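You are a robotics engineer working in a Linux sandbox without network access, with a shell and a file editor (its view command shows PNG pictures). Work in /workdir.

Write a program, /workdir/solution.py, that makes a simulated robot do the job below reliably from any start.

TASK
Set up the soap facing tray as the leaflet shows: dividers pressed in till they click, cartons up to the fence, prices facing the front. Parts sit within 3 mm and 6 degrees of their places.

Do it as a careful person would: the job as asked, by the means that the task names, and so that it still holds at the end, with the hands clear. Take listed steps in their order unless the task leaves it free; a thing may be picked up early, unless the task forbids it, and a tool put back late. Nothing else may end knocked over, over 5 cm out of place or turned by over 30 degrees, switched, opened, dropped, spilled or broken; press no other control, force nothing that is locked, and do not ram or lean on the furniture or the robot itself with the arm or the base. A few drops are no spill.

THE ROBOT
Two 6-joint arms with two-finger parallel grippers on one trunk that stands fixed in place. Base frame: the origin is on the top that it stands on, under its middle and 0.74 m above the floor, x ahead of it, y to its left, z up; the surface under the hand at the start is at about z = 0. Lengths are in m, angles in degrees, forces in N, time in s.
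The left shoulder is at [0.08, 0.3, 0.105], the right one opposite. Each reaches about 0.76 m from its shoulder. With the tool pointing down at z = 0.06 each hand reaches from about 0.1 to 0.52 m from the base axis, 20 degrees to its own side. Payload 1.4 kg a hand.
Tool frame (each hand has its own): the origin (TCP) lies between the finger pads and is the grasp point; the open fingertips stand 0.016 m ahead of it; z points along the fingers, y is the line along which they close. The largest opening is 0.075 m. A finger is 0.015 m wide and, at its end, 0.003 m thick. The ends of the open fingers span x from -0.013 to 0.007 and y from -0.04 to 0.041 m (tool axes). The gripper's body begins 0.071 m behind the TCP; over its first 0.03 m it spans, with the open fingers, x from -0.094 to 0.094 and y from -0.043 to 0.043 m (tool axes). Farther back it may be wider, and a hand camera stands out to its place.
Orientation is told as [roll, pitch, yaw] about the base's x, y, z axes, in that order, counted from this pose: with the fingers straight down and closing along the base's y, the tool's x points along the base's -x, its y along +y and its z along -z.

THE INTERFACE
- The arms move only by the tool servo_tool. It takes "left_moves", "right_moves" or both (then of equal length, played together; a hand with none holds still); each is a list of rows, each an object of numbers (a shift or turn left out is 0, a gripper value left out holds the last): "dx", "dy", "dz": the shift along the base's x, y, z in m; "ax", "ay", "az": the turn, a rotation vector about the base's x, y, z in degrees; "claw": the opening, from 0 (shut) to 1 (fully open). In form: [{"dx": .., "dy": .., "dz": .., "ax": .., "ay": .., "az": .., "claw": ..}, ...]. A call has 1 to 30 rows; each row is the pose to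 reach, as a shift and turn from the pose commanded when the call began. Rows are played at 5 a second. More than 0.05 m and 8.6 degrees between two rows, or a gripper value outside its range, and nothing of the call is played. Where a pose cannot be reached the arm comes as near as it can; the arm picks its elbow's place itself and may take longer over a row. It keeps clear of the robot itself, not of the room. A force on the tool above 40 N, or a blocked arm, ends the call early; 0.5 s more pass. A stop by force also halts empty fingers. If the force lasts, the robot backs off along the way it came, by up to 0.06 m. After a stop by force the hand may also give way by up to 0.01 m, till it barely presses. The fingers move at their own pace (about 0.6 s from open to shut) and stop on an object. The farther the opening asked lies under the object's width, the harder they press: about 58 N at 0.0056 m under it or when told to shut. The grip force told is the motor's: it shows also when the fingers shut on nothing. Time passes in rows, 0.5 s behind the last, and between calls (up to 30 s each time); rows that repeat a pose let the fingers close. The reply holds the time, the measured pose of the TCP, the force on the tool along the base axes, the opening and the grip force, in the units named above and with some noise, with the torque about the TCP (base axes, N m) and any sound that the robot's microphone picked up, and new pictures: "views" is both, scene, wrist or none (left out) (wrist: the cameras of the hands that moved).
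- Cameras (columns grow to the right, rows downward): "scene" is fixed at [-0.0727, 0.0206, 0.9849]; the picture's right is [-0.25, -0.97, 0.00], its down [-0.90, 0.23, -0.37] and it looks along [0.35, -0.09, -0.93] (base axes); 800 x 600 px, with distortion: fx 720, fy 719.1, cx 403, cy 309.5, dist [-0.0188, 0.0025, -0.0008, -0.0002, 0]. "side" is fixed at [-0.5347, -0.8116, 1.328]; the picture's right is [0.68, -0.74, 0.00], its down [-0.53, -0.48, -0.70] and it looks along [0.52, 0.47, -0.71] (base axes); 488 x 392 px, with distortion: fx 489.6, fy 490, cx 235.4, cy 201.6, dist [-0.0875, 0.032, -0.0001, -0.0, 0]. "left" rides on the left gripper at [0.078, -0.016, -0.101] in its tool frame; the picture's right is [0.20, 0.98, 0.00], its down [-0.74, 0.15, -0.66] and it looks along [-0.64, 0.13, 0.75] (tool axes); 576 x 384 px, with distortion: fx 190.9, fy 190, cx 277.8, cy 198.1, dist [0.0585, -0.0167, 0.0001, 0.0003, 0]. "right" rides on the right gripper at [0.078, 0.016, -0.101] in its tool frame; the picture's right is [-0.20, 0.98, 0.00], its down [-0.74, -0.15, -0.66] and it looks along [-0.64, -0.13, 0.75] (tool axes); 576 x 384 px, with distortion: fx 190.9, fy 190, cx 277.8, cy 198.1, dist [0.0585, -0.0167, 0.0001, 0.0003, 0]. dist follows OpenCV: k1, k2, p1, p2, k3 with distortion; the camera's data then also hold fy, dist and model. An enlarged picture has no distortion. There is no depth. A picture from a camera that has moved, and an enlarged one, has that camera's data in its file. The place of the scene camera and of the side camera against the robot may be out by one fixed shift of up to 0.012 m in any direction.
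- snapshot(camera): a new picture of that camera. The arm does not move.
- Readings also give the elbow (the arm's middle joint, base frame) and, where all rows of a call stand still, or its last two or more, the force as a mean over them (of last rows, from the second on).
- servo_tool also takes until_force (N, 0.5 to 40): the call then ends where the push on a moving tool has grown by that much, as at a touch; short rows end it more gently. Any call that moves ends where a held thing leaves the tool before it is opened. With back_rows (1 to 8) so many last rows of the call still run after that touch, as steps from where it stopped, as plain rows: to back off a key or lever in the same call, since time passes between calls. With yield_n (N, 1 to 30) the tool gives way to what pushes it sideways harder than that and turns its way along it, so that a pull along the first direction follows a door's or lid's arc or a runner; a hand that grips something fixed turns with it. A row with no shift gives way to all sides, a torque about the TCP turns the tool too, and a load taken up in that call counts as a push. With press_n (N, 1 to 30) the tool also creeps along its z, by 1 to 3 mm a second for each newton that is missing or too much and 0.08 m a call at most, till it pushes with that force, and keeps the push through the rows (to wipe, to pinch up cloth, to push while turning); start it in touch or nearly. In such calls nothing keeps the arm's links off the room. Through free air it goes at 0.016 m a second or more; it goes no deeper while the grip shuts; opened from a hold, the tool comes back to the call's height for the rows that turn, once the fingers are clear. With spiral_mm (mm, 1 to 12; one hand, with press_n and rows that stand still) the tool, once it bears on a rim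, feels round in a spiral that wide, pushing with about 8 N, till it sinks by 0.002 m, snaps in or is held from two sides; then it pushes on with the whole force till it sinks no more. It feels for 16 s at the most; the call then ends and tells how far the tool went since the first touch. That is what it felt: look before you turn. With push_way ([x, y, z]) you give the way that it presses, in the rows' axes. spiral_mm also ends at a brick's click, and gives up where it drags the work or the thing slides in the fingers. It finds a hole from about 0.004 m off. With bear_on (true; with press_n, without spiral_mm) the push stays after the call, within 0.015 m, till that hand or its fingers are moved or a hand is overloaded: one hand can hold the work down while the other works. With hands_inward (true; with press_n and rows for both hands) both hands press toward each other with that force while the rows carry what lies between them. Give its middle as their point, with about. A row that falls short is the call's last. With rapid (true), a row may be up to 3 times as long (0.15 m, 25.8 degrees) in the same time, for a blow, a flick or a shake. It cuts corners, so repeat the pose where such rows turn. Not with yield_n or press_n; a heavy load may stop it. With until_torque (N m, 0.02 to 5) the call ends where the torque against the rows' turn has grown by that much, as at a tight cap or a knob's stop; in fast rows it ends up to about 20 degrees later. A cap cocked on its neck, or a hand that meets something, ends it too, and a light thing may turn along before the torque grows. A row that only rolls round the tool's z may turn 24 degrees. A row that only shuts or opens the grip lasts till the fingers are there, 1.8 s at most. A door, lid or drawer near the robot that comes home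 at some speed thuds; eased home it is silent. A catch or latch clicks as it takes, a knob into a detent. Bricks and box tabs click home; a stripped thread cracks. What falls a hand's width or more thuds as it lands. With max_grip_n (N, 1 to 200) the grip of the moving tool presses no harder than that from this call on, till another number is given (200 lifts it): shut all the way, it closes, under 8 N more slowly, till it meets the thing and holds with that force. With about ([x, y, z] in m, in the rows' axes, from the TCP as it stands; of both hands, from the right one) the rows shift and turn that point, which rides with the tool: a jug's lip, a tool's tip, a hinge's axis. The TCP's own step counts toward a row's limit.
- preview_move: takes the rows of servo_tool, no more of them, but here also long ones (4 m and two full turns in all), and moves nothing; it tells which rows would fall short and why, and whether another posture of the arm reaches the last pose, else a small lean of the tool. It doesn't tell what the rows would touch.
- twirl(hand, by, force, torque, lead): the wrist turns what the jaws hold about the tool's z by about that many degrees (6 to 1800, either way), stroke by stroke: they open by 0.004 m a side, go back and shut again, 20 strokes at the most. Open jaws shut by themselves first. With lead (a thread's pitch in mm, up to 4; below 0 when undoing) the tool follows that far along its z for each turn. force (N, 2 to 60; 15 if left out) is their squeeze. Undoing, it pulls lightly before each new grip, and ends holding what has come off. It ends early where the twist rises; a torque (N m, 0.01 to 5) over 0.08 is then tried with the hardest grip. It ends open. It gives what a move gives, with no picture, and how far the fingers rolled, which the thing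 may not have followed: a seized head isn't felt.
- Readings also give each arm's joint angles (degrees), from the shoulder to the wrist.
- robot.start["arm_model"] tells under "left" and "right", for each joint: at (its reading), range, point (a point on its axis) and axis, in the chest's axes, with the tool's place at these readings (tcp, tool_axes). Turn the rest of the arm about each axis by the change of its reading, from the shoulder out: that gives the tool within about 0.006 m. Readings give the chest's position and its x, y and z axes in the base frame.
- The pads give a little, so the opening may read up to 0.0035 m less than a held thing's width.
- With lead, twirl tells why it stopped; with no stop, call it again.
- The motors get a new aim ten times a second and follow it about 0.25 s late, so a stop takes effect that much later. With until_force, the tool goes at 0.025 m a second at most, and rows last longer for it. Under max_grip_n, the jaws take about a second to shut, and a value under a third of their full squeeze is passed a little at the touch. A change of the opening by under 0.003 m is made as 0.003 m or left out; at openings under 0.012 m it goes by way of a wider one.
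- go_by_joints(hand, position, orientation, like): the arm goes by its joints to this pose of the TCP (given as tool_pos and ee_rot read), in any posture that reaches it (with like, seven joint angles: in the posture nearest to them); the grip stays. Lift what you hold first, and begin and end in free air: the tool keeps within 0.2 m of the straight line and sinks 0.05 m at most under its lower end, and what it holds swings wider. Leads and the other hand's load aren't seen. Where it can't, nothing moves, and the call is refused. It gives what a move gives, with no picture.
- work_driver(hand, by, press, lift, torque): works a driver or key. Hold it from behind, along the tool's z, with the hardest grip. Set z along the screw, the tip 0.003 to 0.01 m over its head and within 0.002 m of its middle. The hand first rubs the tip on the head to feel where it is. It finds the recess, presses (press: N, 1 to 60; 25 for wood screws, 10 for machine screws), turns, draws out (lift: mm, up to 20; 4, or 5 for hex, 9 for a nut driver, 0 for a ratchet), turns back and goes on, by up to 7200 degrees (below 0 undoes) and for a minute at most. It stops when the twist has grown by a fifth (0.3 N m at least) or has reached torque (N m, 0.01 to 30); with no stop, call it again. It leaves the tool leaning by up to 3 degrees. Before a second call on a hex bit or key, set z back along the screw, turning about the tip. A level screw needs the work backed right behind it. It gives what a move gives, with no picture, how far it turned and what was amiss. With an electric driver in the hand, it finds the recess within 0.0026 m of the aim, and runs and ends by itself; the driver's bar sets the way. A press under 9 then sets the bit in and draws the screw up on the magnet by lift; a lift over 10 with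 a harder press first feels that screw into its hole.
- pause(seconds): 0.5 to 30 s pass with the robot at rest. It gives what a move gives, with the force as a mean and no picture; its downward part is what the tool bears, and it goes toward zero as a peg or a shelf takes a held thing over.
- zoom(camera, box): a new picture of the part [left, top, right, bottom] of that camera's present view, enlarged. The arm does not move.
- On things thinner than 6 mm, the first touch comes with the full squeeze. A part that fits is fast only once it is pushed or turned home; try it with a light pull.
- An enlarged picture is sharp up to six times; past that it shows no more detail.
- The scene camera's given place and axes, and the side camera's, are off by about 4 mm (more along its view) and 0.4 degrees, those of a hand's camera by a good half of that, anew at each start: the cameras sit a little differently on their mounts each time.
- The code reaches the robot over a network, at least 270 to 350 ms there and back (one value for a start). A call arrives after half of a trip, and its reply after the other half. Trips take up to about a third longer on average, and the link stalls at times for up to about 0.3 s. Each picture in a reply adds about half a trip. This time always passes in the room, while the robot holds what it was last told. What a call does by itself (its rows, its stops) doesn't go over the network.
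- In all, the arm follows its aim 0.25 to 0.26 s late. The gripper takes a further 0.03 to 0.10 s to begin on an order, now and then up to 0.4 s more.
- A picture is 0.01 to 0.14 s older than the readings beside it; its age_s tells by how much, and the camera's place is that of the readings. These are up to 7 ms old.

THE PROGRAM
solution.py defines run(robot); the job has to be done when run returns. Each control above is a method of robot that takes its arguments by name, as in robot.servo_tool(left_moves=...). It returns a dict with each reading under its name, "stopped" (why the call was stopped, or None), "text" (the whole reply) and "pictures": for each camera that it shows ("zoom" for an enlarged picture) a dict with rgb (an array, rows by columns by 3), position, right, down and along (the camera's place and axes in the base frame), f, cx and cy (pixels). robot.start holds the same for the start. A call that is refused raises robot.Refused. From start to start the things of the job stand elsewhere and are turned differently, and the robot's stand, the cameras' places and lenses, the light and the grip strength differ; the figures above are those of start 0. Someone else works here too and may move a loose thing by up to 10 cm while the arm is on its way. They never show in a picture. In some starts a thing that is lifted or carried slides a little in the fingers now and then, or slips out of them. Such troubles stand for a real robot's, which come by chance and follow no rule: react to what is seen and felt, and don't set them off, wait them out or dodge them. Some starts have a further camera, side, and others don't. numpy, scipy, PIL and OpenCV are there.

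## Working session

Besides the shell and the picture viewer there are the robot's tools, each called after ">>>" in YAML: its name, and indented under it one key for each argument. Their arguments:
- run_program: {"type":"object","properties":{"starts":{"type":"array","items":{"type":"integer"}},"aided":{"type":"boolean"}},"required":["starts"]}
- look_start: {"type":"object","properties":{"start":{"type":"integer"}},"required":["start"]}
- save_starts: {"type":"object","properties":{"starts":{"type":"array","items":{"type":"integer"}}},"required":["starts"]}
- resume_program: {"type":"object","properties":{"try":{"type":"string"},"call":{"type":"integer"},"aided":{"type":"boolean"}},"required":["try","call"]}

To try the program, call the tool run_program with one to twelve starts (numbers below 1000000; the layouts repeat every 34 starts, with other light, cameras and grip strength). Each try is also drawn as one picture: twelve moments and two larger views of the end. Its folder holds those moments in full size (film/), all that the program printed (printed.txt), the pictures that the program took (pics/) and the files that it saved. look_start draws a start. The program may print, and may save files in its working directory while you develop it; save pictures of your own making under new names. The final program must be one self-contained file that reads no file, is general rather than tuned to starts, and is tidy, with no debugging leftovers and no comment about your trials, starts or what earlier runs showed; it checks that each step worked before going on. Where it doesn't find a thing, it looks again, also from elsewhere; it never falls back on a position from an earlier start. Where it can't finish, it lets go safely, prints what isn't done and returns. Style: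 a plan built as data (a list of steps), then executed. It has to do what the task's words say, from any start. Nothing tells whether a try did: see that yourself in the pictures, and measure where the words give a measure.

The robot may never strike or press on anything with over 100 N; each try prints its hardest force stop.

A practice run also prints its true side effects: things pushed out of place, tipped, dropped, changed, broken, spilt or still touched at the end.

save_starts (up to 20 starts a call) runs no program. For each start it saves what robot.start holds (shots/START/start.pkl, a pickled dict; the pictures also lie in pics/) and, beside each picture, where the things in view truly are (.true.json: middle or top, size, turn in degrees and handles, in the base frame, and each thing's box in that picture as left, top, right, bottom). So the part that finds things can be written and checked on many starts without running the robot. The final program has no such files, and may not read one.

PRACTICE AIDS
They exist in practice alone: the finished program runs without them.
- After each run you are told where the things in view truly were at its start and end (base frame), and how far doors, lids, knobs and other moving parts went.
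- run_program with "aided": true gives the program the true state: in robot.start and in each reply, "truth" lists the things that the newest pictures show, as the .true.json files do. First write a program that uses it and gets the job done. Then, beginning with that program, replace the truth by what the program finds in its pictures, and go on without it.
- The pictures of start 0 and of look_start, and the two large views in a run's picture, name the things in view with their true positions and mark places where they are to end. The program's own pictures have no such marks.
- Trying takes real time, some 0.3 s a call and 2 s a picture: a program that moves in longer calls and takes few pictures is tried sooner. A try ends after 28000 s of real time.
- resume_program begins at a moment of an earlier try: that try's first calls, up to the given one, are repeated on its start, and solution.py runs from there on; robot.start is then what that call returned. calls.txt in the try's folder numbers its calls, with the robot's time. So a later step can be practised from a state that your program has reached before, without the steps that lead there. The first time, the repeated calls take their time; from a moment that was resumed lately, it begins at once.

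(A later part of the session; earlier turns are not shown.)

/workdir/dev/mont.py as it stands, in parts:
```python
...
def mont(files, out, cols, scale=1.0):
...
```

>>> run_program:
  starts: [177,180,181,183,184,185,187,188,189,190,191,194]

```text
start 177: the program ran to its end; ended at 1504 s after 787 calls; force stops 0; side effects: none; picture: runs/035_start177/film.png
truly, at the start (base frame, m): facing tray base middle [0.372, -0.204, 0.016], turned 83.0 degrees; pull sled middle [0.425, 0.155, 0.027], turned 102.0 degrees; pull sled middle [0.434, 0.056, 0.027], turned -83.0 degrees; pull sled middle [0.41, -0.028, 0.027], turned -97.0 degrees; front fence middle [0.494, -0.187, 0.023], turned -90.0 degrees; pink price ticket middle [0.292, -0.354, 0.005], turned 11.0 degrees; pink soap carton middle [0.161, -0.345, 0.036], turned -105.0 degrees; pink soap carton middle [0.429, -0.388, 0.036], turned -91.0 degrees; green price ticket middle [0.232, -0.065, 0.005], turned 160.0 degrees; green soap carton middle [0.334, -0.495, 0.036], turned -88.0 degrees; green soap carton middle [0.356, -0.407, 0.036], turned -97.0 degrees; yellow price ticket middle [0.165, -0.173, 0.005], turned 168.0 degrees; yellow soap carton middle [0.169, -0.472, 0.036], turned -70.0 degrees; yellow soap carton middle [0.513, -0.379, 0.036], turned -102.0 degrees; lane divider middle [0.213, 0.112, 0.033], turned -89.0 degrees; lane divider middle [0.213, 0.072, 0.033], turned -89.0 degrees
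truly, at the end (base frame, m): facing tray base middle [0.372, -0.204, 0.016], turned 83.0 degrees; pull sled middle [0.393, -0.206, 0.037], turned 84.0 degrees; pull sled middle [0.401, -0.137, 0.037], turned 83.0 degrees; pull sled middle [0.385, -0.276, 0.037], turned 84.0 degrees; front fence middle [0.421, -0.21, 0.028], turned -97.0 degrees; pink price ticket middle [0.413, -0.279, 0.04], turned 83.0 degrees; pink soap carton middle [0.161, -0.345, 0.036], turned -105.0 degrees; pink soap carton middle [0.429, -0.388, 0.036], turned -91.0 degrees; green price ticket middle [0.421, -0.211, 0.04], turned 84.0 degrees; green soap carton middle [0.334, -0.495, 0.036], turned -88.0 degrees; green soap carton middle [0.356, -0.407, 0.036], turned -97.0 degrees; yellow price ticket middle [0.165, -0.173, 0.005], turned 168.0 degrees; yellow soap carton middle [0.169, -0.472, 0.036], turned -70.0 degrees; yellow soap carton middle [0.513, -0.379, 0.036], turned -102.0 degrees; lane divider middle [0.382, -0.099, 0.033], turned -97.0 degrees; lane divider middle [0.373, -0.169, 0.033], turned -97.0 degrees
At the sled: the sled does not go between its guides.
At the yellow ticket: no hand can bring the yellow ticket to its place.
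At the yellow ticket: no hand can bring the yellow ticket to its place.
At the yellow ticket: no hand can bring the yellow ticket to its place.
At the yellow ticket: no hand can bring the yellow ticket to its place.
At the yellow ticket: no hand can bring the yellow ticket to its place.
At the yellow ticket: no hand can bring the yellow ticket to its place.
At the yellow ticket: no hand can bring the yellow ticket to its place.
At the yellow ticket: no hand can bring the yellow ticket to its place.
At the yellow ticket: no hand can bring the yellow ticket to its place.
At the yellow ticket: no hand can bring the yellow ticket to its place.
At the yellow ticket: no hand can bring the yellow ticket to its place.
At the yellow ticket: no hand can bring the yellow ticket to its place.
At the yellow ticket: no hand can bring the yellow ticket to its place.
At the yellow ticket: no hand can bring the yellow ticket to its place.
At the yellow ticket: no hand can bring the yellow ticket to its place.
At the yellow ticket: no hand can bring the yellow ticket to its place.
At the yellow ticket: no hand can bring the yellow ticket to its place.
At the yellow ticket: no hand can bring the yellow ticket to its place.
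Giving up: the yellow ticket cannot be brought to its place.
Not done: the yellow ticket at (70, -49.4, 40) mm on the tray.
Not done: the pink carton at (-70, -27.8, 50) mm on the tray.
Not done: the green carton at (0, -27.8, 50) mm on the tray.
Not done: the yellow carton at (70, -27.8, 50) mm on the tray.
Not done: the pink carton at (-70, 3.2, 50) mm on the tray.
Not done: the green carton at (0, 3.2, 50) mm on the tray.
Not done: the yellow carton at (70, 3.2, 50) mm on the tray.

start 180: the program ran to its end; ended at 1648 s after 890 calls; force stops 0; side effects: none; picture: runs/035_start180/film.png
truly, at the start (base frame, m): facing tray base middle [0.378, -0.028, 0.016], turned -90.0 degrees; pull sled middle [0.504, 0.358, 0.027], turned 174.0 degrees; pull sled middle [0.467, 0.243, 0.027], turned -87.0 degrees; pull sled middle [0.448, 0.164, 0.027], turned -84.0 degrees; front fence middle [0.496, -0.024, 0.023], turned -85.0 degrees; pink price ticket middle [0.237, -0.267, 0.005], turned 90.0 degrees; pink soap carton middle [0.23, -0.176, 0.036], turned 88.0 degrees; pink soap carton middle [0.456, -0.231, 0.036], turned -91.0 degrees; green price ticket middle [0.175, 0.204, 0.005], turned 165.0 degrees; green soap carton middle [0.377, -0.311, 0.036], turned -99.0 degrees; green soap carton middle [0.322, -0.203, 0.036], turned -69.0 degrees; yellow price ticket middle [0.385, 0.233, 0.005], turned -89.0 degrees; yellow soap carton middle [0.293, -0.319, 0.036], turned -66.0 degrees; yellow soap carton middle [0.481, -0.327, 0.036], turned -116.0 degrees; lane divider middle [0.289, 0.32, 0.033], turned -92.0 degrees; lane divider middle [0.288, 0.28, 0.033], turned -92.0 degrees
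truly, at the end (base frame, m): facing tray base middle [0.378, -0.028, 0.016], turned -90.0 degrees; pull sled middle [0.357, 0.042, 0.037], turned -90.0 degrees; pull sled middle [0.356, -0.098, 0.037], turned -90.0 degrees; pull sled middle [0.357, -0.027, 0.037], turned -90.0 degrees; front fence middle [0.328, -0.027, 0.028], turned -90.0 degrees; pink price ticket middle [0.328, 0.043, 0.04], turned -90.0 degrees; pink soap carton middle [0.349, 0.042, 0.05], turned 90.0 degrees; pink soap carton middle [0.379, 0.043, 0.05], turned -91.0 degrees; green price ticket middle [0.327, -0.028, 0.04], turned -90.0 degrees; green soap carton middle [0.349, -0.028, 0.05], turned -90.0 degrees; green soap carton middle [0.38, -0.027, 0.05], turned -90.0 degrees; yellow price ticket middle [0.327, -0.098, 0.04], turned -89.0 degrees; yellow soap carton middle [0.349, -0.097, 0.05], turned -90.0 degrees; yellow soap carton middle [0.38, -0.097, 0.05], turned -91.0 degrees; lane divider middle [0.381, 0.077, 0.033], turned -90.0 degrees; lane divider middle [0.38, 0.007, 0.033], turned -90.0 degrees
At the sled: the left camera does not show the sled as expected.

start 181: the program ran to its end; ended at 1491 s after 787 calls; force stops 0; side effects: none; picture: runs/035_start181/film.png
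truly, at the start (base frame, m): facing tray base middle [0.396, 0.108, 0.016], turned -92.0 degrees; pull sled middle [0.473, 0.431, 0.027], turned -80.0 degrees; pull sled middle [0.461, 0.351, 0.027], turned -104.0 degrees; pull sled middle [0.454, 0.28, 0.027], turned -90.0 degrees; front fence middle [0.511, 0.108, 0.023], turned -88.0 degrees; pink price ticket middle [0.203, 0.323, 0.005], turned -93.0 degrees; pink soap carton middle [0.289, -0.089, 0.036], turned -97.0 degrees; pink soap carton middle [0.494, -0.114, 0.036], turned -88.0 degrees; green price ticket middle [0.33, -0.257, 0.005], turned -54.0 degrees; green soap carton middle [0.393, -0.213, 0.036], turned 156.0 degrees; green soap carton middle [0.424, -0.112, 0.036], turned -92.0 degrees; yellow price ticket middle [0.18, 0.022, 0.005], turned -95.0 degrees; yellow soap carton middle [0.21, -0.206, 0.036], turned -66.0 degrees; yellow soap carton middle [0.353, -0.115, 0.036], turned -91.0 degrees; lane divider middle [0.309, 0.419, 0.033], turned -93.0 degrees; lane divider middle [0.307, 0.379, 0.033], turned -93.0 degrees
truly, at the end (base frame, m): facing tray base middle [0.396, 0.108, 0.016], turned -92.0 degrees; pull sled middle [0.373, 0.039, 0.037], turned -92.0 degrees; pull sled middle [0.377, 0.179, 0.037], turned -92.0 degrees; pull sled middle [0.374, 0.109, 0.037], turned -91.0 degrees; front fence middle [0.347, 0.109, 0.028], turned -92.0 degrees; pink price ticket middle [0.348, 0.18, 0.04], turned -91.0 degrees; pink soap carton middle [0.371, 0.179, 0.05], turned -92.0 degrees; pink soap carton middle [0.401, 0.178, 0.05], turned 89.0 degrees; green price ticket middle [0.346, 0.111, 0.04], turned -92.0 degrees; green soap carton middle [0.367, 0.109, 0.05], turned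 -91.0 degrees; green soap carton middle [0.398, 0.108, 0.05], turned -91.0 degrees; yellow price ticket middle [0.344, 0.041, 0.04], turned -92.0 degrees; yellow soap carton middle [0.396, 0.037, 0.05], turned 89.0 degrees; yellow soap carton middle [0.366, 0.038, 0.05], turned -91.0 degrees; lane divider middle [0.402, 0.213, 0.033], turned -91.0 degrees; lane divider middle [0.4, 0.143, 0.033], turned -91.0 degrees
At the pink ticket: the right hand cannot come over its goal.

start 183: the program ran to its end; ended at 1831 s after 929 calls; force stops 0; side effects: none; picture: runs/035_start183/film.png
truly, at the start (base frame, m): facing tray base middle [0.387, -0.028, 0.016], turned -91.0 degrees; pull sled middle [0.477, 0.323, 0.027], turned -101.0 degrees; pull sled middle [0.468, 0.25, 0.027], turned -86.0 degrees; pull sled middle [0.392, 0.141, 0.027], turned -89.0 degrees; front fence middle [0.506, 0.005, 0.023], turned -91.0 degrees; pink price ticket middle [0.164, 0.018, 0.005], turned -42.0 degrees; pink soap carton middle [0.283, -0.215, 0.036], turned 172.0 degrees; pink soap carton middle [0.485, -0.231, 0.036], turned -88.0 degrees; green price ticket middle [0.244, -0.095, 0.011], turned -116.0 degrees; green soap carton middle [0.397, -0.311, 0.036], turned 154.0 degrees; green soap carton middle [0.401, -0.236, 0.036], turned -76.0 degrees; yellow price ticket middle [0.221, -0.151, 0.005], turned -64.0 degrees; yellow soap carton middle [0.24, -0.316, 0.036], turned -67.0 degrees; yellow soap carton middle [0.578, -0.248, 0.036], turned -71.0 degrees; lane divider middle [0.197, 0.321, 0.033], turned -83.0 degrees; lane divider middle [0.201, 0.281, 0.033], turned -83.0 degrees
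truly, at the end (base frame, m): facing tray base middle [0.387, -0.028, 0.016], turned -91.0 degrees; pull sled middle [0.366, -0.027, 0.037], turned -91.0 degrees; pull sled middle [0.367, 0.043, 0.037], turned -91.0 degrees; pull sled middle [0.364, -0.097, 0.037], turned -91.0 degrees; front fence middle [0.338, -0.027, 0.028], turned -91.0 degrees; pink price ticket middle [0.338, 0.043, 0.04], turned -91.0 degrees; pink soap carton middle [0.391, 0.042, 0.05], turned 89.0 degrees; pink soap carton middle [0.359, 0.044, 0.05], turned -91.0 degrees; green price ticket middle [0.337, -0.026, 0.04], turned -91.0 degrees; green soap carton middle [0.39, -0.028, 0.05], turned 90.0 degrees; green soap carton middle [0.358, -0.027, 0.05], turned -91.0 degrees; yellow price ticket middle [0.337, -0.097, 0.04], turned -90.0 degrees; yellow soap carton middle [0.358, -0.097, 0.05], turned -91.0 degrees; yellow soap carton middle [0.388, -0.098, 0.05], turned -91.0 degrees; lane divider middle [0.391, 0.077, 0.033], turned -91.0 degrees; lane divider middle [0.39, 0.007, 0.033], turned -91.0 degrees
At the divider: the left arm was stopped: the pose is out of its reach.
At the divider: the left arm was stopped: the pose is out of its reach.
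At the pink ticket: the right camera does not show the pink ticket as expected.
At the green ticket: the green ticket lies another way than it seemed to.

start 184: the program ran to its end; ended at 1883 s after 1003 calls; force stops 0; side effects: none; picture: runs/035_start184/film.png
truly, at the start (base frame, m): facing tray base middle [0.392, 0.016, 0.016], turned -92.0 degrees; pull sled middle [0.378, 0.346, 0.027], turned 76.0 degrees; pull sled middle [0.41, 0.259, 0.027], turned -89.0 degrees; pull sled middle [0.455, 0.198, 0.027], turned 90.0 degrees; front fence middle [0.505, -0.01, 0.023], turned -90.0 degrees; pink price ticket middle [0.265, -0.285, 0.005], turned -87.0 degrees; pink soap carton middle [0.175, -0.143, 0.036], turned -69.0 degrees; pink soap carton middle [0.448, -0.17, 0.036], turned -116.0 degrees; green price ticket middle [0.544, -0.172, 0.005], turned 95.0 degrees; green soap carton middle [0.397, -0.336, 0.036], turned -101.0 degrees; green soap carton middle [0.36, -0.207, 0.036], turned -109.0 degrees; yellow price ticket middle [0.272, -0.117, 0.005], turned -116.0 degrees; yellow soap carton middle [0.318, -0.322, 0.036], turned -115.0 degrees; yellow soap carton middle [0.471, -0.317, 0.036], turned -65.0 degrees; lane divider middle [0.205, 0.292, 0.033], turned -86.0 degrees; lane divider middle [0.208, 0.252, 0.033], turned -86.0 degrees
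truly, at the end (base frame, m): facing tray base middle [0.392, 0.016, 0.016], turned -92.0 degrees; pull sled middle [0.37, 0.017, 0.037], turned -92.0 degrees; pull sled middle [0.368, -0.053, 0.037], turned -93.0 degrees; pull sled middle [0.373, 0.087, 0.037], turned -92.0 degrees; front fence middle [0.342, 0.018, 0.028], turned -92.0 degrees; pink price ticket middle [0.344, 0.088, 0.04], turned -92.0 degrees; pink soap carton middle [0.366, 0.088, 0.05], turned -92.0 degrees; pink soap carton middle [0.398, 0.085, 0.05], turned 88.0 degrees; green price ticket middle [0.342, 0.017, 0.04], turned -92.0 degrees; green soap carton middle [0.363, 0.018, 0.05], turned -92.0 degrees; green soap carton middle [0.394, 0.015, 0.05], turned -92.0 degrees; yellow price ticket middle [0.339, -0.052, 0.04], turned -92.0 degrees; yellow soap carton middle [0.36, -0.052, 0.05], turned -92.0 degrees; yellow soap carton middle [0.391, -0.052, 0.05], turned -92.0 degrees; lane divider middle [0.398, 0.121, 0.033], turned -92.0 degrees; lane divider middle [0.396, 0.051, 0.033], turned -92.0 degrees
At the divider: the divider sticks in its guides.
At the divider: the left hand has no free way down.
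At the sled: the left camera does not show the sled as expected.
At the yellow ticket: the yellow ticket sticks in its guides.

start 185: the program ran to its end; ended at 1808 s after 924 calls; force stops 0; side effects: none; picture: runs/035_start185/film.png
truly, at the start (base frame, m): facing tray base middle [0.378, -0.001, 0.016], turned -91.0 degrees; pull sled middle [0.371, 0.356, 0.027], turned -106.0 degrees; pull sled middle [0.445, 0.258, 0.027], turned -102.0 degrees; pull sled middle [0.389, 0.179, 0.027], turned -89.0 degrees; front fence middle [0.49, 0.007, 0.023], turned -89.0 degrees; pink price ticket middle [0.176, -0.087, 0.005], turned 150.0 degrees; pink soap carton middle [0.195, -0.199, 0.036], turned -119.0 degrees; pink soap carton middle [0.457, -0.178, 0.036], turned -114.0 degrees; green price ticket middle [0.234, 0.08, 0.006], turned 89.0 degrees; green soap carton middle [0.399, -0.306, 0.036], turned -62.0 degrees; green soap carton middle [0.357, -0.181, 0.036], turned -73.0 degrees; yellow price ticket middle [0.264, 0.154, 0.005], turned -7.0 degrees; yellow soap carton middle [0.286, -0.296, 0.036], turned -115.0 degrees; yellow soap carton middle [0.572, -0.222, 0.036], turned 100.0 degrees; lane divider middle [0.224, 0.334, 0.033], turned -86.0 degrees; lane divider middle [0.227, 0.294, 0.033], turned -86.0 degrees
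truly, at the end (base frame, m): facing tray base middle [0.378, -0.001, 0.016], turned -91.0 degrees; pull sled middle [0.358, 0.07, 0.037], turned -91.0 degrees; pull sled middle [0.357, -0.001, 0.037], turned -91.0 degrees; pull sled middle [0.355, -0.07, 0.037], turned -91.0 degrees; front fence middle [0.328, 0.0, 0.028], turned -91.0 degrees; pink price ticket middle [0.329, 0.07, 0.04], turned -91.0 degrees; pink soap carton middle [0.383, 0.071, 0.05], turned -91.0 degrees; pink soap carton middle [0.351, 0.069, 0.05], turned -91.0 degrees; green price ticket middle [0.328, 0.0, 0.04], turned -91.0 degrees; green soap carton middle [0.382, 0.0, 0.05], turned -90.0 degrees; green soap carton middle [0.349, 0.0, 0.05], turned -91.0 degrees; yellow price ticket middle [0.327, -0.07, 0.04], turned -91.0 degrees; yellow soap carton middle [0.349, -0.07, 0.05], turned -91.0 degrees; yellow soap carton middle [0.379, -0.071, 0.05], turned 89.0 degrees; lane divider middle [0.382, 0.104, 0.033], turned -91.0 degrees; lane divider middle [0.381, 0.034, 0.033], turned -91.0 degrees
At the fence: something keeps the right fingers from the fence.
At the fence: the fence sticks in its guides.

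start 187: the program ran to its end; ended at 1408 s after 711 calls; force stops 0; side effects: none; picture: runs/035_start187/film.png
truly, at the start (base frame, m): facing tray base middle [0.365, 0.014, 0.016], turned -93.0 degrees; pull sled middle [0.144, 0.235, 0.027], turned 177.0 degrees; pull sled middle [0.445, 0.311, 0.027], turned 160.0 degrees; pull sled middle [0.464, 0.195, 0.027], turned -77.0 degrees; front fence middle [0.479, -0.024, 0.023], turned -95.0 degrees; pink price ticket middle [0.157, 0.108, 0.005], turned 44.0 degrees; pink soap carton middle [0.232, -0.243, 0.036], turned -103.0 degrees; pink soap carton middle [0.497, -0.189, 0.036], turned -62.0 degrees; green price ticket middle [0.213, -0.048, 0.005], turned -83.0 degrees; green soap carton middle [0.402, -0.299, 0.036], turned -122.0 degrees; green soap carton middle [0.412, -0.165, 0.036], turned -48.0 degrees; yellow price ticket middle [0.274, -0.181, 0.005], turned 171.0 degrees; yellow soap carton middle [0.279, -0.362, 0.036], turned 131.0 degrees; yellow soap carton middle [0.515, -0.323, 0.036], turned -88.0 degrees; lane divider middle [0.291, 0.329, 0.033], turned -88.0 degrees; lane divider middle [0.293, 0.289, 0.033], turned -88.0 degrees
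truly, at the end (base frame, m): facing tray base middle [0.365, 0.014, 0.016], turned -93.0 degrees; pull sled middle [0.347, 0.085, 0.037], turned -93.0 degrees; pull sled middle [0.343, 0.015, 0.037], turned -93.0 degrees; pull sled middle [0.341, -0.055, 0.037], turned -93.0 degrees; front fence middle [0.315, 0.016, 0.028], turned -93.0 degrees; pink price ticket middle [0.318, 0.086, 0.04], turned -92.0 degrees; pink soap carton middle [0.338, 0.085, 0.05], turned -92.0 degrees; pink soap carton middle [0.372, 0.084, 0.05], turned -91.0 degrees; green price ticket middle [0.315, 0.016, 0.04], turned -93.0 degrees; green soap carton middle [0.369, 0.015, 0.05], turned -93.0 degrees; green soap carton middle [0.336, 0.015, 0.05], turned -93.0 degrees; yellow price ticket middle [0.312, -0.053, 0.04], turned -93.0 degrees; yellow soap carton middle [0.365, -0.056, 0.05], turned 88.0 degrees; yellow soap carton middle [0.333, -0.054, 0.05], turned -92.0 degrees; lane divider middle [0.369, 0.049, 0.033], turned -93.0 degrees; lane divider middle [0.366, -0.021, 0.033], turned -93.0 degrees

start 188: the program ran to its end; ended at 1315 s after 648 calls; force stops 0; side effects: none; picture: runs/035_start188/film.png
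truly, at the start (base frame, m): facing tray base middle [0.37, -0.006, 0.016], turned -90.0 degrees; pull sled middle [0.476, 0.342, 0.027], turned -96.0 degrees; pull sled middle [0.457, 0.252, 0.027], turned -88.0 degrees; pull sled middle [0.455, 0.176, 0.027], turned -93.0 degrees; front fence middle [0.506, 0.015, 0.023], turned -85.0 degrees; pink price ticket middle [0.227, -0.326, 0.005], turned 69.0 degrees; pink soap carton middle [0.19, -0.139, 0.036], turned -70.0 degrees; pink soap carton middle [0.442, -0.222, 0.036], turned -81.0 degrees; green price ticket middle [0.191, 0.141, 0.005], turned -39.0 degrees; green soap carton middle [0.306, -0.214, 0.036], turned -110.0 degrees; green soap carton middle [0.383, -0.25, 0.036], turned -81.0 degrees; yellow price ticket middle [0.198, 0.275, 0.005], turned -167.0 degrees; yellow soap carton middle [0.168, -0.253, 0.036], turned -59.0 degrees; yellow soap carton middle [0.57, -0.265, 0.036], turned 43.0 degrees; lane divider middle [0.298, 0.333, 0.033], turned -89.0 degrees; lane divider middle [0.299, 0.293, 0.033], turned -89.0 degrees
truly, at the end (base frame, m): facing tray base middle [0.37, -0.006, 0.016], turned -90.0 degrees; pull sled middle [0.349, 0.064, 0.037], turned -90.0 degrees; pull sled middle [0.349, -0.076, 0.037], turned -90.0 degrees; pull sled middle [0.348, -0.007, 0.037], turned -89.0 degrees; front fence middle [0.32, -0.006, 0.028], turned -90.0 degrees; pink price ticket middle [0.32, 0.065, 0.04], turned -90.0 degrees; pink soap carton middle [0.294, -0.115, 0.042], turned -77.0 degrees; pink soap carton middle [0.342, 0.065, 0.05], turned -89.0 degrees; green price ticket middle [0.321, -0.006, 0.04], turned -90.0 degrees; green soap carton middle [0.306, -0.214, 0.036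], turned -110.0 degrees; green soap carton middle [0.383, -0.25, 0.036], turned -81.0 degrees; yellow price ticket middle [0.322, -0.076, 0.04], turned -90.0 degrees; yellow soap carton middle [0.168, -0.253, 0.036], turned -59.0 degrees; yellow soap carton middle [0.57, -0.265, 0.036], turned 43.0 degrees; lane divider middle [0.372, 0.099, 0.033], turned -90.0 degrees; lane divider middle [0.372, 0.029, 0.033], turned -90.0 degrees
At the pink carton: the left arm was stopped: stopped in row 6 (left hand): the held thing left the tool; the commanded pose is now the measured one.
The pink carton has slipped out of the left hand.
At the fence: no hand can bring the fence to its place.
At the fence: no hand can bring the fence to its place.
At the fence: no hand can bring the fence to its place.
At the fence: no hand can bring the fence to its place.
At the fence: no hand can bring the fence to its place.
At the fence: no hand can bring the fence to its place.
At the fence: no hand can bring the fence to its place.
At the fence: no hand can bring the fence to its place.
At the fence: no hand can bring the fence to its place.
At the fence: no hand can bring the fence to its place.
At the fence: no hand can bring the fence to its place.
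At the fence: no hand can bring the fence to its place.
At the fence: no hand can bring the fence to its place.
At the fence: no hand can bring the fence to its place.
At the fence: no hand can bring the fence to its place.
At the fence: no hand can bring the fence to its place.
At the fence: no hand can bring the fence to its place.
Giving up: the fence cannot be brought to its place.
Not done: the fence at (0, -49.4, 27.5) mm on the tray.
Not done: the green carton at (0, -27.8, 50) mm on the tray.
Not done: the yellow carton at (70, -27.8, 50) mm on the tray.
Not done: the pink carton at (-70, 3.2, 50) mm on the tray.
Not done: the green carton at (0, 3.2, 50) mm on the tray.
Not done: the yellow carton at (70, 3.2, 50) mm on the tray.

start 189: the program ran to its end; ended at 1625 s after 842 calls; force stops 0; side effects: none; picture: runs/035_start189/film.png
truly, at the start (base frame, m): facing tray base middle [0.374, -0.013, 0.016], turned -97.0 degrees; pull sled middle [0.533, 0.325, 0.027], turned -84.0 degrees; pull sled middle [0.384, 0.281, 0.027], turned -119.0 degrees; pull sled middle [0.439, 0.186, 0.027], turned -98.0 degrees; front fence middle [0.499, 0.019, 0.023], turned -92.0 degrees; pink price ticket middle [0.229, -0.159, 0.005], turned -95.0 degrees; pink soap carton middle [0.286, -0.19, 0.036], turned -123.0 degrees; pink soap carton middle [0.523, -0.174, 0.036], turned -84.0 degrees; green price ticket middle [0.224, 0.12, 0.005], turned 171.0 degrees; green soap carton middle [0.397, -0.327, 0.036], turned -74.0 degrees; green soap carton middle [0.409, -0.211, 0.036], turned -51.0 degrees; yellow price ticket middle [0.168, -0.138, 0.005], turned -162.0 degrees; yellow soap carton middle [0.145, -0.211, 0.036], turned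 -39.0 degrees; yellow soap carton middle [0.45, -0.309, 0.036], turned -91.0 degrees; lane divider middle [0.18, 0.307, 0.033], turned -78.0 degrees; lane divider middle [0.188, 0.268, 0.033], turned -78.0 degrees
truly, at the end (base frame, m): facing tray base middle [0.374, -0.013, 0.016], turned -97.0 degrees; pull sled middle [0.362, 0.059, 0.037], turned -97.0 degrees; pull sled middle [0.345, -0.08, 0.037], turned -97.0 degrees; pull sled middle [0.354, -0.011, 0.037], turned -96.0 degrees; front fence middle [0.325, -0.008, 0.028], turned -97.0 degrees; pink price ticket middle [0.333, 0.062, 0.04], turned -97.0 degrees; pink soap carton middle [0.354, 0.058, 0.05], turned -97.0 degrees; pink soap carton middle [0.386, 0.056, 0.05], turned 83.0 degrees; green price ticket middle [0.325, -0.009, 0.04], turned -97.0 degrees; green soap carton middle [0.346, -0.01, 0.05], turned -96.0 degrees; green soap carton middle [0.378, -0.014, 0.05], turned -96.0 degrees; yellow price ticket middle [0.317, -0.078, 0.04], turned -96.0 degrees; yellow soap carton middle [0.37, -0.084, 0.05], turned 84.0 degrees; yellow soap carton middle [0.337, -0.079, 0.05], turned -95.0 degrees; lane divider middle [0.389, 0.091, 0.033], turned 83.0 degrees; lane divider middle [0.381, 0.021, 0.033], turned -96.0 degrees
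At the pink ticket: the pink ticket sticks in its guides.

start 190: the program ran to its end; ended at 1546 s after 789 calls; force stops 0; side effects: none; picture: runs/035_start190/film.png
truly, at the start (base frame, m): facing tray base middle [0.37, -0.043, 0.016], turned -93.0 degrees; pull sled middle [0.569, 0.357, 0.027], turned -88.0 degrees; pull sled middle [0.409, 0.279, 0.027], turned 171.0 degrees; pull sled middle [0.451, 0.158, 0.027], turned -66.0 degrees; front fence middle [0.493, -0.078, 0.023], turned -91.0 degrees; pink price ticket middle [0.213, -0.242, 0.005], turned 77.0 degrees; pink soap carton middle [0.177, -0.132, 0.036], turned -102.0 degrees; pink soap carton middle [0.537, -0.205, 0.036], turned -77.0 degrees; green price ticket middle [0.177, 0.179, 0.005], turned -74.0 degrees; green soap carton middle [0.278, -0.227, 0.036], turned -101.0 degrees; green soap carton middle [0.355, -0.279, 0.036], turned 1.0 degrees; yellow price ticket middle [0.201, 0.243, 0.005], turned 99.0 degrees; yellow soap carton middle [0.399, -0.36, 0.036], turned -61.0 degrees; yellow soap carton middle [0.553, -0.283, 0.036], turned -114.0 degrees; lane divider middle [0.304, 0.278, 0.033], turned -93.0 degrees; lane divider middle [0.301, 0.238, 0.033], turned -93.0 degrees
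truly, at the end (base frame, m): facing tray base middle [0.37, -0.043, 0.016], turned -93.0 degrees; pull sled middle [0.353, 0.028, 0.037], turned -93.0 degrees; pull sled middle [0.349, -0.042, 0.037], turned -93.0 degrees; pull sled middle [0.345, -0.112, 0.037], turned -93.0 degrees; front fence middle [0.321, -0.04, 0.028], turned -93.0 degrees; pink price ticket middle [0.324, 0.03, 0.04], turned -93.0 degrees; pink soap carton middle [0.346, 0.027, 0.05], turned -94.0 degrees; pink soap carton middle [0.377, 0.027, 0.05], turned -93.0 degrees; green price ticket middle [0.32, -0.04, 0.04], turned -93.0 degrees; green soap carton middle [0.342, -0.041, 0.05], turned -93.0 degrees; green soap carton middle [0.373, -0.042, 0.05], turned -93.0 degrees; yellow price ticket middle [0.317, -0.111, 0.04], turned -93.0 degrees; yellow soap carton middle [0.338, -0.112, 0.05], turned -93.0 degrees; yellow soap carton middle [0.369, -0.113, 0.05], turned -93.0 degrees; lane divider middle [0.374, -0.008, 0.033], turned -93.0 degrees; lane divider middle [0.378, 0.062, 0.033], turned -93.0 degrees
At the sled: the left arm was stopped: stopped in row 6 (left hand): the held thing left the tool; the commanded pose is now the measured one.
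The sled has slipped out of the left hand.
At the sled: the sled does not lie as it seemed to.

start 191: the program ran to its end; ended at 1506 s after 820 calls; force stops 0; side effects: none; picture: runs/035_start191/film.png
truly, at the start (base frame, m): facing tray base middle [0.383, -0.006, 0.016], turned -88.0 degrees; pull sled middle [0.445, 0.337, 0.027], turned -98.0 degrees; pull sled middle [0.425, 0.258, 0.027], turned -91.0 degrees; pull sled middle [0.452, 0.175, 0.027], turned -96.0 degrees; front fence middle [0.505, -0.01, 0.023], turned -90.0 degrees; pink price ticket middle [0.199, 0.274, 0.005], turned 102.0 degrees; pink soap carton middle [0.3, -0.232, 0.036], turned 38.0 degrees; pink soap carton middle [0.544, -0.156, 0.036], turned -98.0 degrees; green price ticket middle [0.527, -0.235, 0.005], turned 79.0 degrees; green soap carton middle [0.364, -0.333, 0.036], turned -128.0 degrees; green soap carton middle [0.378, -0.224, 0.036], turned 47.0 degrees; yellow price ticket middle [0.182, -0.058, 0.005], turned 155.0 degrees; yellow soap carton middle [0.158, -0.194, 0.036], turned -70.0 degrees; yellow soap carton middle [0.484, -0.282, 0.036], turned -116.0 degrees; lane divider middle [0.296, 0.278, 0.033], turned -91.0 degrees; lane divider middle [0.295, 0.238, 0.033], turned -91.0 degrees
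truly, at the end (base frame, m): facing tray base middle [0.383, -0.006, 0.016], turned -88.0 degrees; pull sled middle [0.362, -0.007, 0.037], turned -88.0 degrees; pull sled middle [0.366, -0.078, 0.037], turned -87.0 degrees; pull sled middle [0.358, 0.063, 0.037], turned -88.0 degrees; front fence middle [0.334, -0.009, 0.028], turned -88.0 degrees; pink price ticket middle [0.33, 0.061, 0.04], turned -88.0 degrees; pink soap carton middle [0.351, 0.063, 0.05], turned 92.0 degrees; pink soap carton middle [0.382, 0.063, 0.05], turned -88.0 degrees; green price ticket middle [0.333, -0.009, 0.04], turned -88.0 degrees; green soap carton middle [0.355, -0.009, 0.05], turned -87.0 degrees; green soap carton middle [0.385, -0.007, 0.05], turned 93.0 degrees; yellow price ticket middle [0.336, -0.078, 0.04], turned -87.0 degrees; yellow soap carton middle [0.389, -0.076, 0.05], turned -87.0 degrees; yellow soap carton middle [0.358, -0.077, 0.05], turned -88.0 degrees; lane divider middle [0.384, 0.029, 0.033], turned -87.0 degrees; lane divider middle [0.387, -0.041, 0.033], turned -87.0 degrees

start 194: the program ran to its end; ended at 1632 s after 890 calls; force stops 0; side effects: none; picture: runs/035_start194/film.png
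truly, at the start (base frame, m): facing tray base middle [0.388, 0.0, 0.016], turned -91.0 degrees; pull sled middle [0.51, 0.365, 0.027], turned -90.0 degrees; pull sled middle [0.453, 0.267, 0.027], turned -103.0 degrees; pull sled middle [0.454, 0.186, 0.027], turned -79.0 degrees; front fence middle [0.499, 0.015, 0.023], turned -86.0 degrees; pink price ticket middle [0.274, 0.041, 0.005], turned 74.0 degrees; pink soap carton middle [0.306, -0.204, 0.036], turned 120.0 degrees; pink soap carton middle [0.456, -0.204, 0.036], turned -76.0 degrees; green price ticket middle [0.372, -0.159, 0.005], turned 0.0 degrees; green soap carton middle [0.383, -0.356, 0.036], turned 11.0 degrees; green soap carton middle [0.396, -0.228, 0.036], turned -76.0 degrees; yellow price ticket middle [0.205, -0.148, 0.005], turned 53.0 degrees; yellow soap carton middle [0.333, -0.288, 0.036], turned 56.0 degrees; yellow soap carton middle [0.456, -0.332, 0.036], turned -77.0 degrees; lane divider middle [0.306, 0.308, 0.033], turned -116.0 degrees; lane divider middle [0.289, 0.272, 0.033], turned -116.0 degrees
truly, at the end (base frame, m): facing tray base middle [0.388, 0.0, 0.016], turned -91.0 degrees; pull sled middle [0.366, -0.069, 0.037], turned -91.0 degrees; pull sled middle [0.37, 0.071, 0.037], turned -92.0 degrees; pull sled middle [0.367, 0.001, 0.037], turned -91.0 degrees; front fence middle [0.339, 0.001, 0.028], turned -91.0 degrees; pink price ticket middle [0.341, 0.071, 0.04], turned -91.0 degrees; pink soap carton middle [0.361, 0.07, 0.05], turned -92.0 degrees; pink soap carton middle [0.392, 0.071, 0.05], turned -91.0 degrees; green price ticket middle [0.339, 0.003, 0.04], turned -91.0 degrees; green soap carton middle [0.391, 0.001, 0.05], turned 89.0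 degrees; green soap carton middle [0.36, 0.002, 0.05], turned -91.0 degrees; yellow price ticket middle [0.337, -0.069, 0.04], turned -91.0 degrees; yellow soap carton middle [0.358, -0.069, 0.05], turned 89.0 degrees; yellow soap carton middle [0.389, -0.07, 0.05], turned -91.0 degrees; lane divider middle [0.389, -0.105, 0.033], turned -91.0 degrees; lane divider middle [0.39, -0.035, 0.033], turned -91.0 degrees
```

View /workdir/runs/035_start188/film.png

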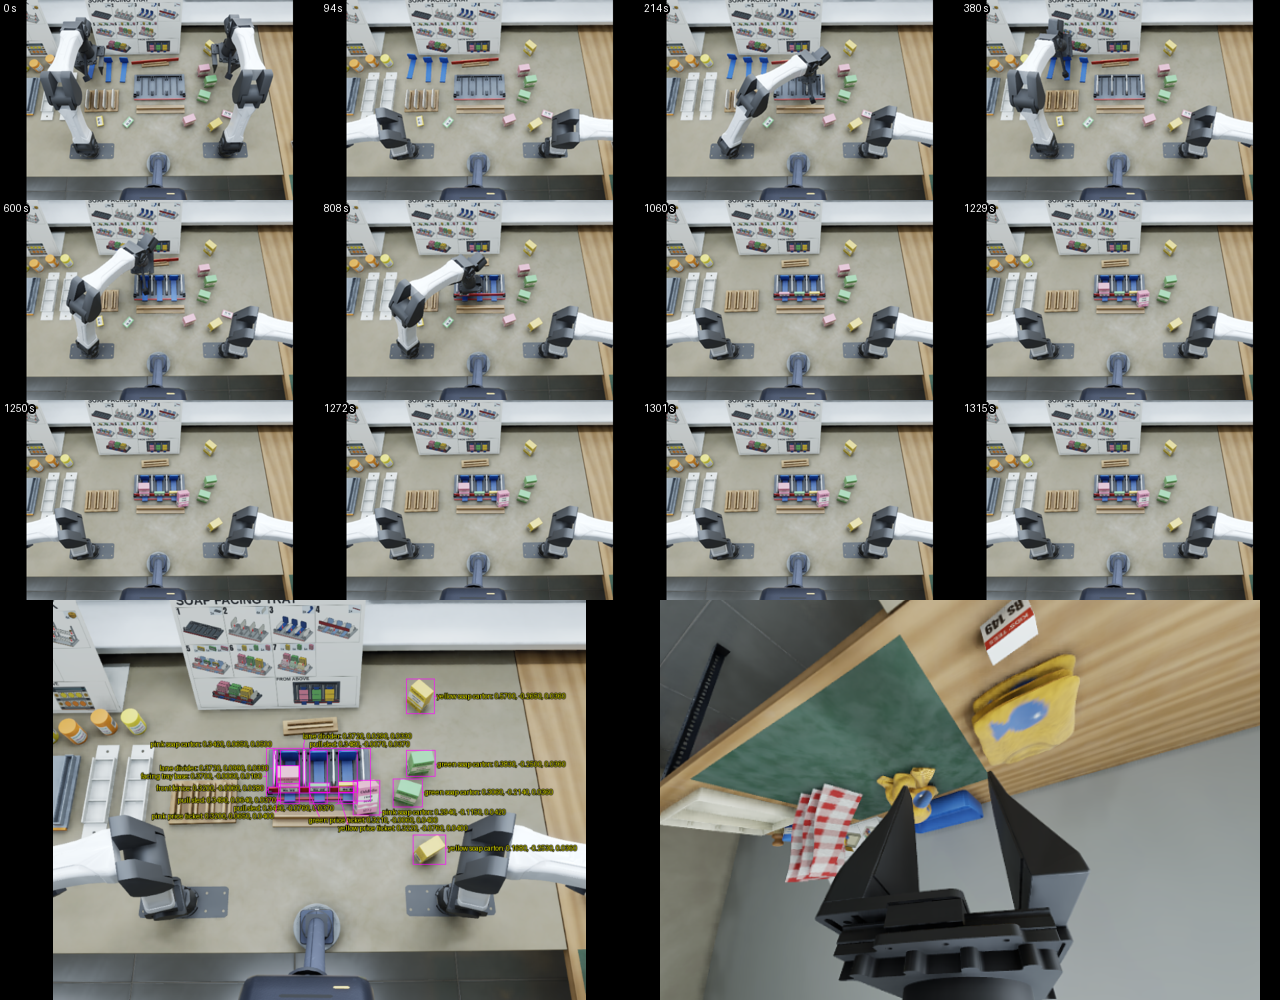

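```bash
cd /workdir && ls runs/035_start188/pics | tail -150 | grep png | tr '\n' ' '; tail -5 runs/035_start188/calls.txt; grep -n -i "left the tool" runs/035_start188/calls.txt | head -3; sed -n 1,3p runs/035_start188/calls.txt; cat dev/fake.py; cat dev/e7.py
```

```text
476_zoom.png 478_zoom.png 486_zoom.png 490_zoom.png 494_zoom.png 501_zoom.png 505_zoom.png 508_zoom.png 523_zoom.png 528_zoom.png 539_scene.png 540_zoom.png 542_zoom.png 544_zoom.png 551_zoom.png 553_zoom.png 559_zoom.png 566_zoom.png 570_zoom.png 573_zoom.png 575_zoom.png 588_scene.png 589_zoom.png 592_zoom.png 594_zoom.png 610_scene.png 611_zoom.png 612_zoom.png 614_zoom.png 616_zoom.png 625_zoom.png 631_zoom.png 634_zoom.png 639_zoom.png 641_zoom.png 658_scene.png 659_zoom.png 660_zoom.png 661_zoom.png 662_zoom.png 663_zoom.png 664_scene.png 665_zoom.png 666_scene.png 667_zoom.png 668_scene.png 669_zoom.png 670_scene.png 671_zoom.png 672_scene.png 673_zoom.png 674_scene.png 675_zoom.png 676_scene.png 677_zoom.png 678_scene.png 679_zoom.png 680_scene.png 681_zoom.png 682_scene.png 683_zoom.png 684_scene.png 685_zoom.png 686_scene.png 687_zoom.png 688_scene.png 689_zoom.png 690_scene.png 691_zoom.png 692_scene.png 693_zoom.png 694_scene.png 695_zoom.png 696_scene.png 697_zoom.png 644 1301.3 s zoom
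645 1307.8 s snapshot
646 1308.3 s zoom
647 1314.7 s snapshot
648 1315.2 s zoom
1 1.3 s go_by_joints
2 1.7 s zoom
3 6.7 s servo_tool
"""Offline stand-in for the scene camera, from the saved tiles."""
from lib import *
def dec(p): return {**p,'rgb':cv2.imdecode(p['rgb'],1)}
class FakeCam:
    def __init__(s,n):
        D=s.D=pickle.load(open(f'/workdir/parked/{n}.pkl','rb')); s.scene=dec(D['scene']); s.zooms=0
        s.start={**D['start'],'pictures':{c:dec(p) for c,p in D['start']['pictures'].items()}}
        v=View(s.scene); s.k=k=3.2; s.big=cv2.resize(v.rgb,None,fx=k,fy=k,interpolation=cv2.INTER_CUBIC); s.f=v.f*k; s.c=(v.c+.5)*k-.5
        for p in D['tiles']:
            t=View(dec(p)); r=s.f/t.f; M=np.array([[r,0,s.c[0]-r*t.c[0]],[0,r,s.c[1]-r*t.c[1]]])
            w=cv2.warpAffine(t.rgb,M,s.big.shape[1::-1],flags=cv2.INTER_CUBIC); m=np.zeros(t.rgb.shape[:2],np.uint8); m[20:-20,20:-20]=1
            m=cv2.warpAffine(m,M,s.big.shape[1::-1],flags=cv2.INTER_NEAREST)>0; s.big[m]=w[m]
    def snapshot(s,camera): return {'pictures':{'scene':s.scene},'stopped':None}
    def zoom(s,camera,box):
        s.zooms+=1; l,t,r,b=box; z=800/(r-l); p={k:v for k,v in s.scene.items() if k not in('dist','fy')}
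        p['f']=s.scene['f']*z; p['cx']=(s.scene['cx']+.5-l)*z-.5; p['cy']=(s.scene['cy']+.5-t)*z-.5; q=p['f']/s.f
        p['rgb']=cv2.warpAffine(s.big,np.array([[q,0,p['cx']-q*s.c[0]],[0,q,p['cy']-q*s.c[1]]]),(800,int((b-t)*z)),flags=cv2.INTER_CUBIC)
        return {'pictures':{'zoom':p},'stopped':None}
class Replay(FakeCam):
    """the scene snapshot of a run at a call, with the zooms that followed it"""
    class Refused(Exception): pass
    def __init__(s,run,call):
        L={int(l.split()[0]):l for l in open(f'/workdir/runs/{run}/texts.txt')}
        call=min(k for k in L if k>=call and 'snapshot' in L[k][:20]); s.scene=picture_of(run,call); s.zooms=0
        v=View(s.scene); s.k=k=3.5; s.big=cv2.resize(v.rgb,None,fx=k,fy=k,interpolation=cv2.INTER_CUBIC); s.f=v.f*k; s.c=(v.c+.5)*k-.5
        while ' zoom ' in L.get(call+1,'') and 'scene' in L[call+1][:60]:
            call+=1; t=View(picture_of(run,call)); r=s.f/t.f; M=np.array([[r,0,s.c[0]-r*t.c[0]],[0,r,s.c[1]-r*t.c[1]]])
            w=cv2.warpAffine(t.rgb,M,s.big.shape[1::-1],flags=cv2.INTER_CUBIC); m=np.zeros(t.rgb.shape[:2],np.uint8); m[10:-10,10:-10]=1
            m=cv2.warpAffine(m,M,s.big.shape[1::-1],flags=cv2.INTER_NEAREST)>0; s.big[m]=w[m]
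    def snapshot(s,camera): return {**FakeCam.snapshot(s,camera),'text':''}
    def zoom(s,camera,box): return {**FakeCam.zoom(s,camera,box),'text':''}
def run(robot):
    J=load_state(robot,RUN,CALL); J.steps=[]
    try: J.work_through(PLAN)
    except Trouble as t: print('Giving up',t)
    J.finish()
    for step in (step for stage in PLAN for step in stage if J.misfit(step) > Job.TOLERANCE): print('Not done',step)
```

```bash
cd /workdir && cat dev/mont.py && python - <<'E'
import sys,cv2; sys.path.insert(0,'dev')
from mont import mont
d='runs/035_start188/pics/'
ims=[cv2.imread(d+f) for f in ('589_zoom.png','611_zoom.png','612_zoom.png','614_zoom.png','659_zoom.png','660_zoom.png','661_zoom.png','662_zoom.png','665_zoom.png')]
ims=[cv2.resize(i,None,fx=520/i.shape[1],fy=520/i.shape[1],interpolation=cv2.INTER_AREA) for i in ims]
mont(ims,'v/a.png',3,1)
E
awk '$1>=540 && $1<=620' runs/035_start188/calls.txt | awk '{printf "%s:%s:%s ",$1,int($2),substr($4,1,4)}'
```

```text
import sys, cv2, numpy as np
def mont(files, out, cols, scale=1.0):
    ims=[cv2.imread(f) if isinstance(f,str) else f for f in files]
    ims=[cv2.resize(i,None,fx=scale,fy=scale,interpolation=cv2.INTER_AREA if scale<1 else cv2.INTER_CUBIC) for i in ims]
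    h=max(i.shape[0] for i in ims); w=max(i.shape[1] for i in ims)
    rows=(len(ims)+cols-1)//cols
    M=np.zeros((rows*h,cols*w,3),np.uint8)
    for k,i in enumerate(ims):
        r,c=divmod(k,cols); M[r*h:r*h+i.shape[0],c*w:c*w+i.shape[1]]=i
    cv2.imwrite(out,M)
if __name__=='__main__':
    mont(sys.argv[4:],sys.argv[1],int(sys.argv[2]),float(sys.argv[3]))
540:1059:snap 541:1060:zoom 542:1068:serv 543:1072:serv 544:1072:zoom 545:1073:serv 546:1074:zoom 547:1075:serv 548:1077:serv 549:1079:serv 550:1080:serv 551:1082:serv 552:1084:serv 553:1086:serv 554:1088:serv 555:1090:serv 556:1093:serv 557:1094:serv 558:1097:serv 559:1098:go_b 560:1105:serv 561:1107:serv 562:1107:snap 563:1108:zoom 564:1109:zoom 565:1118:serv 566:1118:zoom 567:1119:serv 568:1120:zoom 569:1121:serv 570:1123:serv 571:1125:serv 572:1126:serv 573:1129:serv 574:1131:serv 575:1133:serv 576:1137:serv 577:1137:zoom 578:1138:serv 579:1140:serv 580:1142:serv 581:1145:serv 582:1147:serv 583:1147:zoom 584:1149:serv 585:1151:serv 586:1151:zoom 587:1152:serv 588:1154:serv 589:1156:serv 590:1158:serv 591:1158:zoom 592:1160:serv 593:1160:zoom 594:1161:serv 595:1163:serv 596:1164:serv 597:1165:serv 598:1168:serv 599:1169:serv 600:1170:serv 601:1171:serv 602:1172:serv 603:1174:serv 604:1175:serv 605:1178:serv 606:1180:serv 607:1187:serv 608:1189:serv 609:1190:snap 610:1190:zoom 611:1192:zoom 612:1193:zoom 613:1194:zoom 614:1194:zoom 615:1201:snap 616:1201:zoom 617:1208:snap 618:1208:zoom 619:1214:snap 620:1215:zoom 
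```

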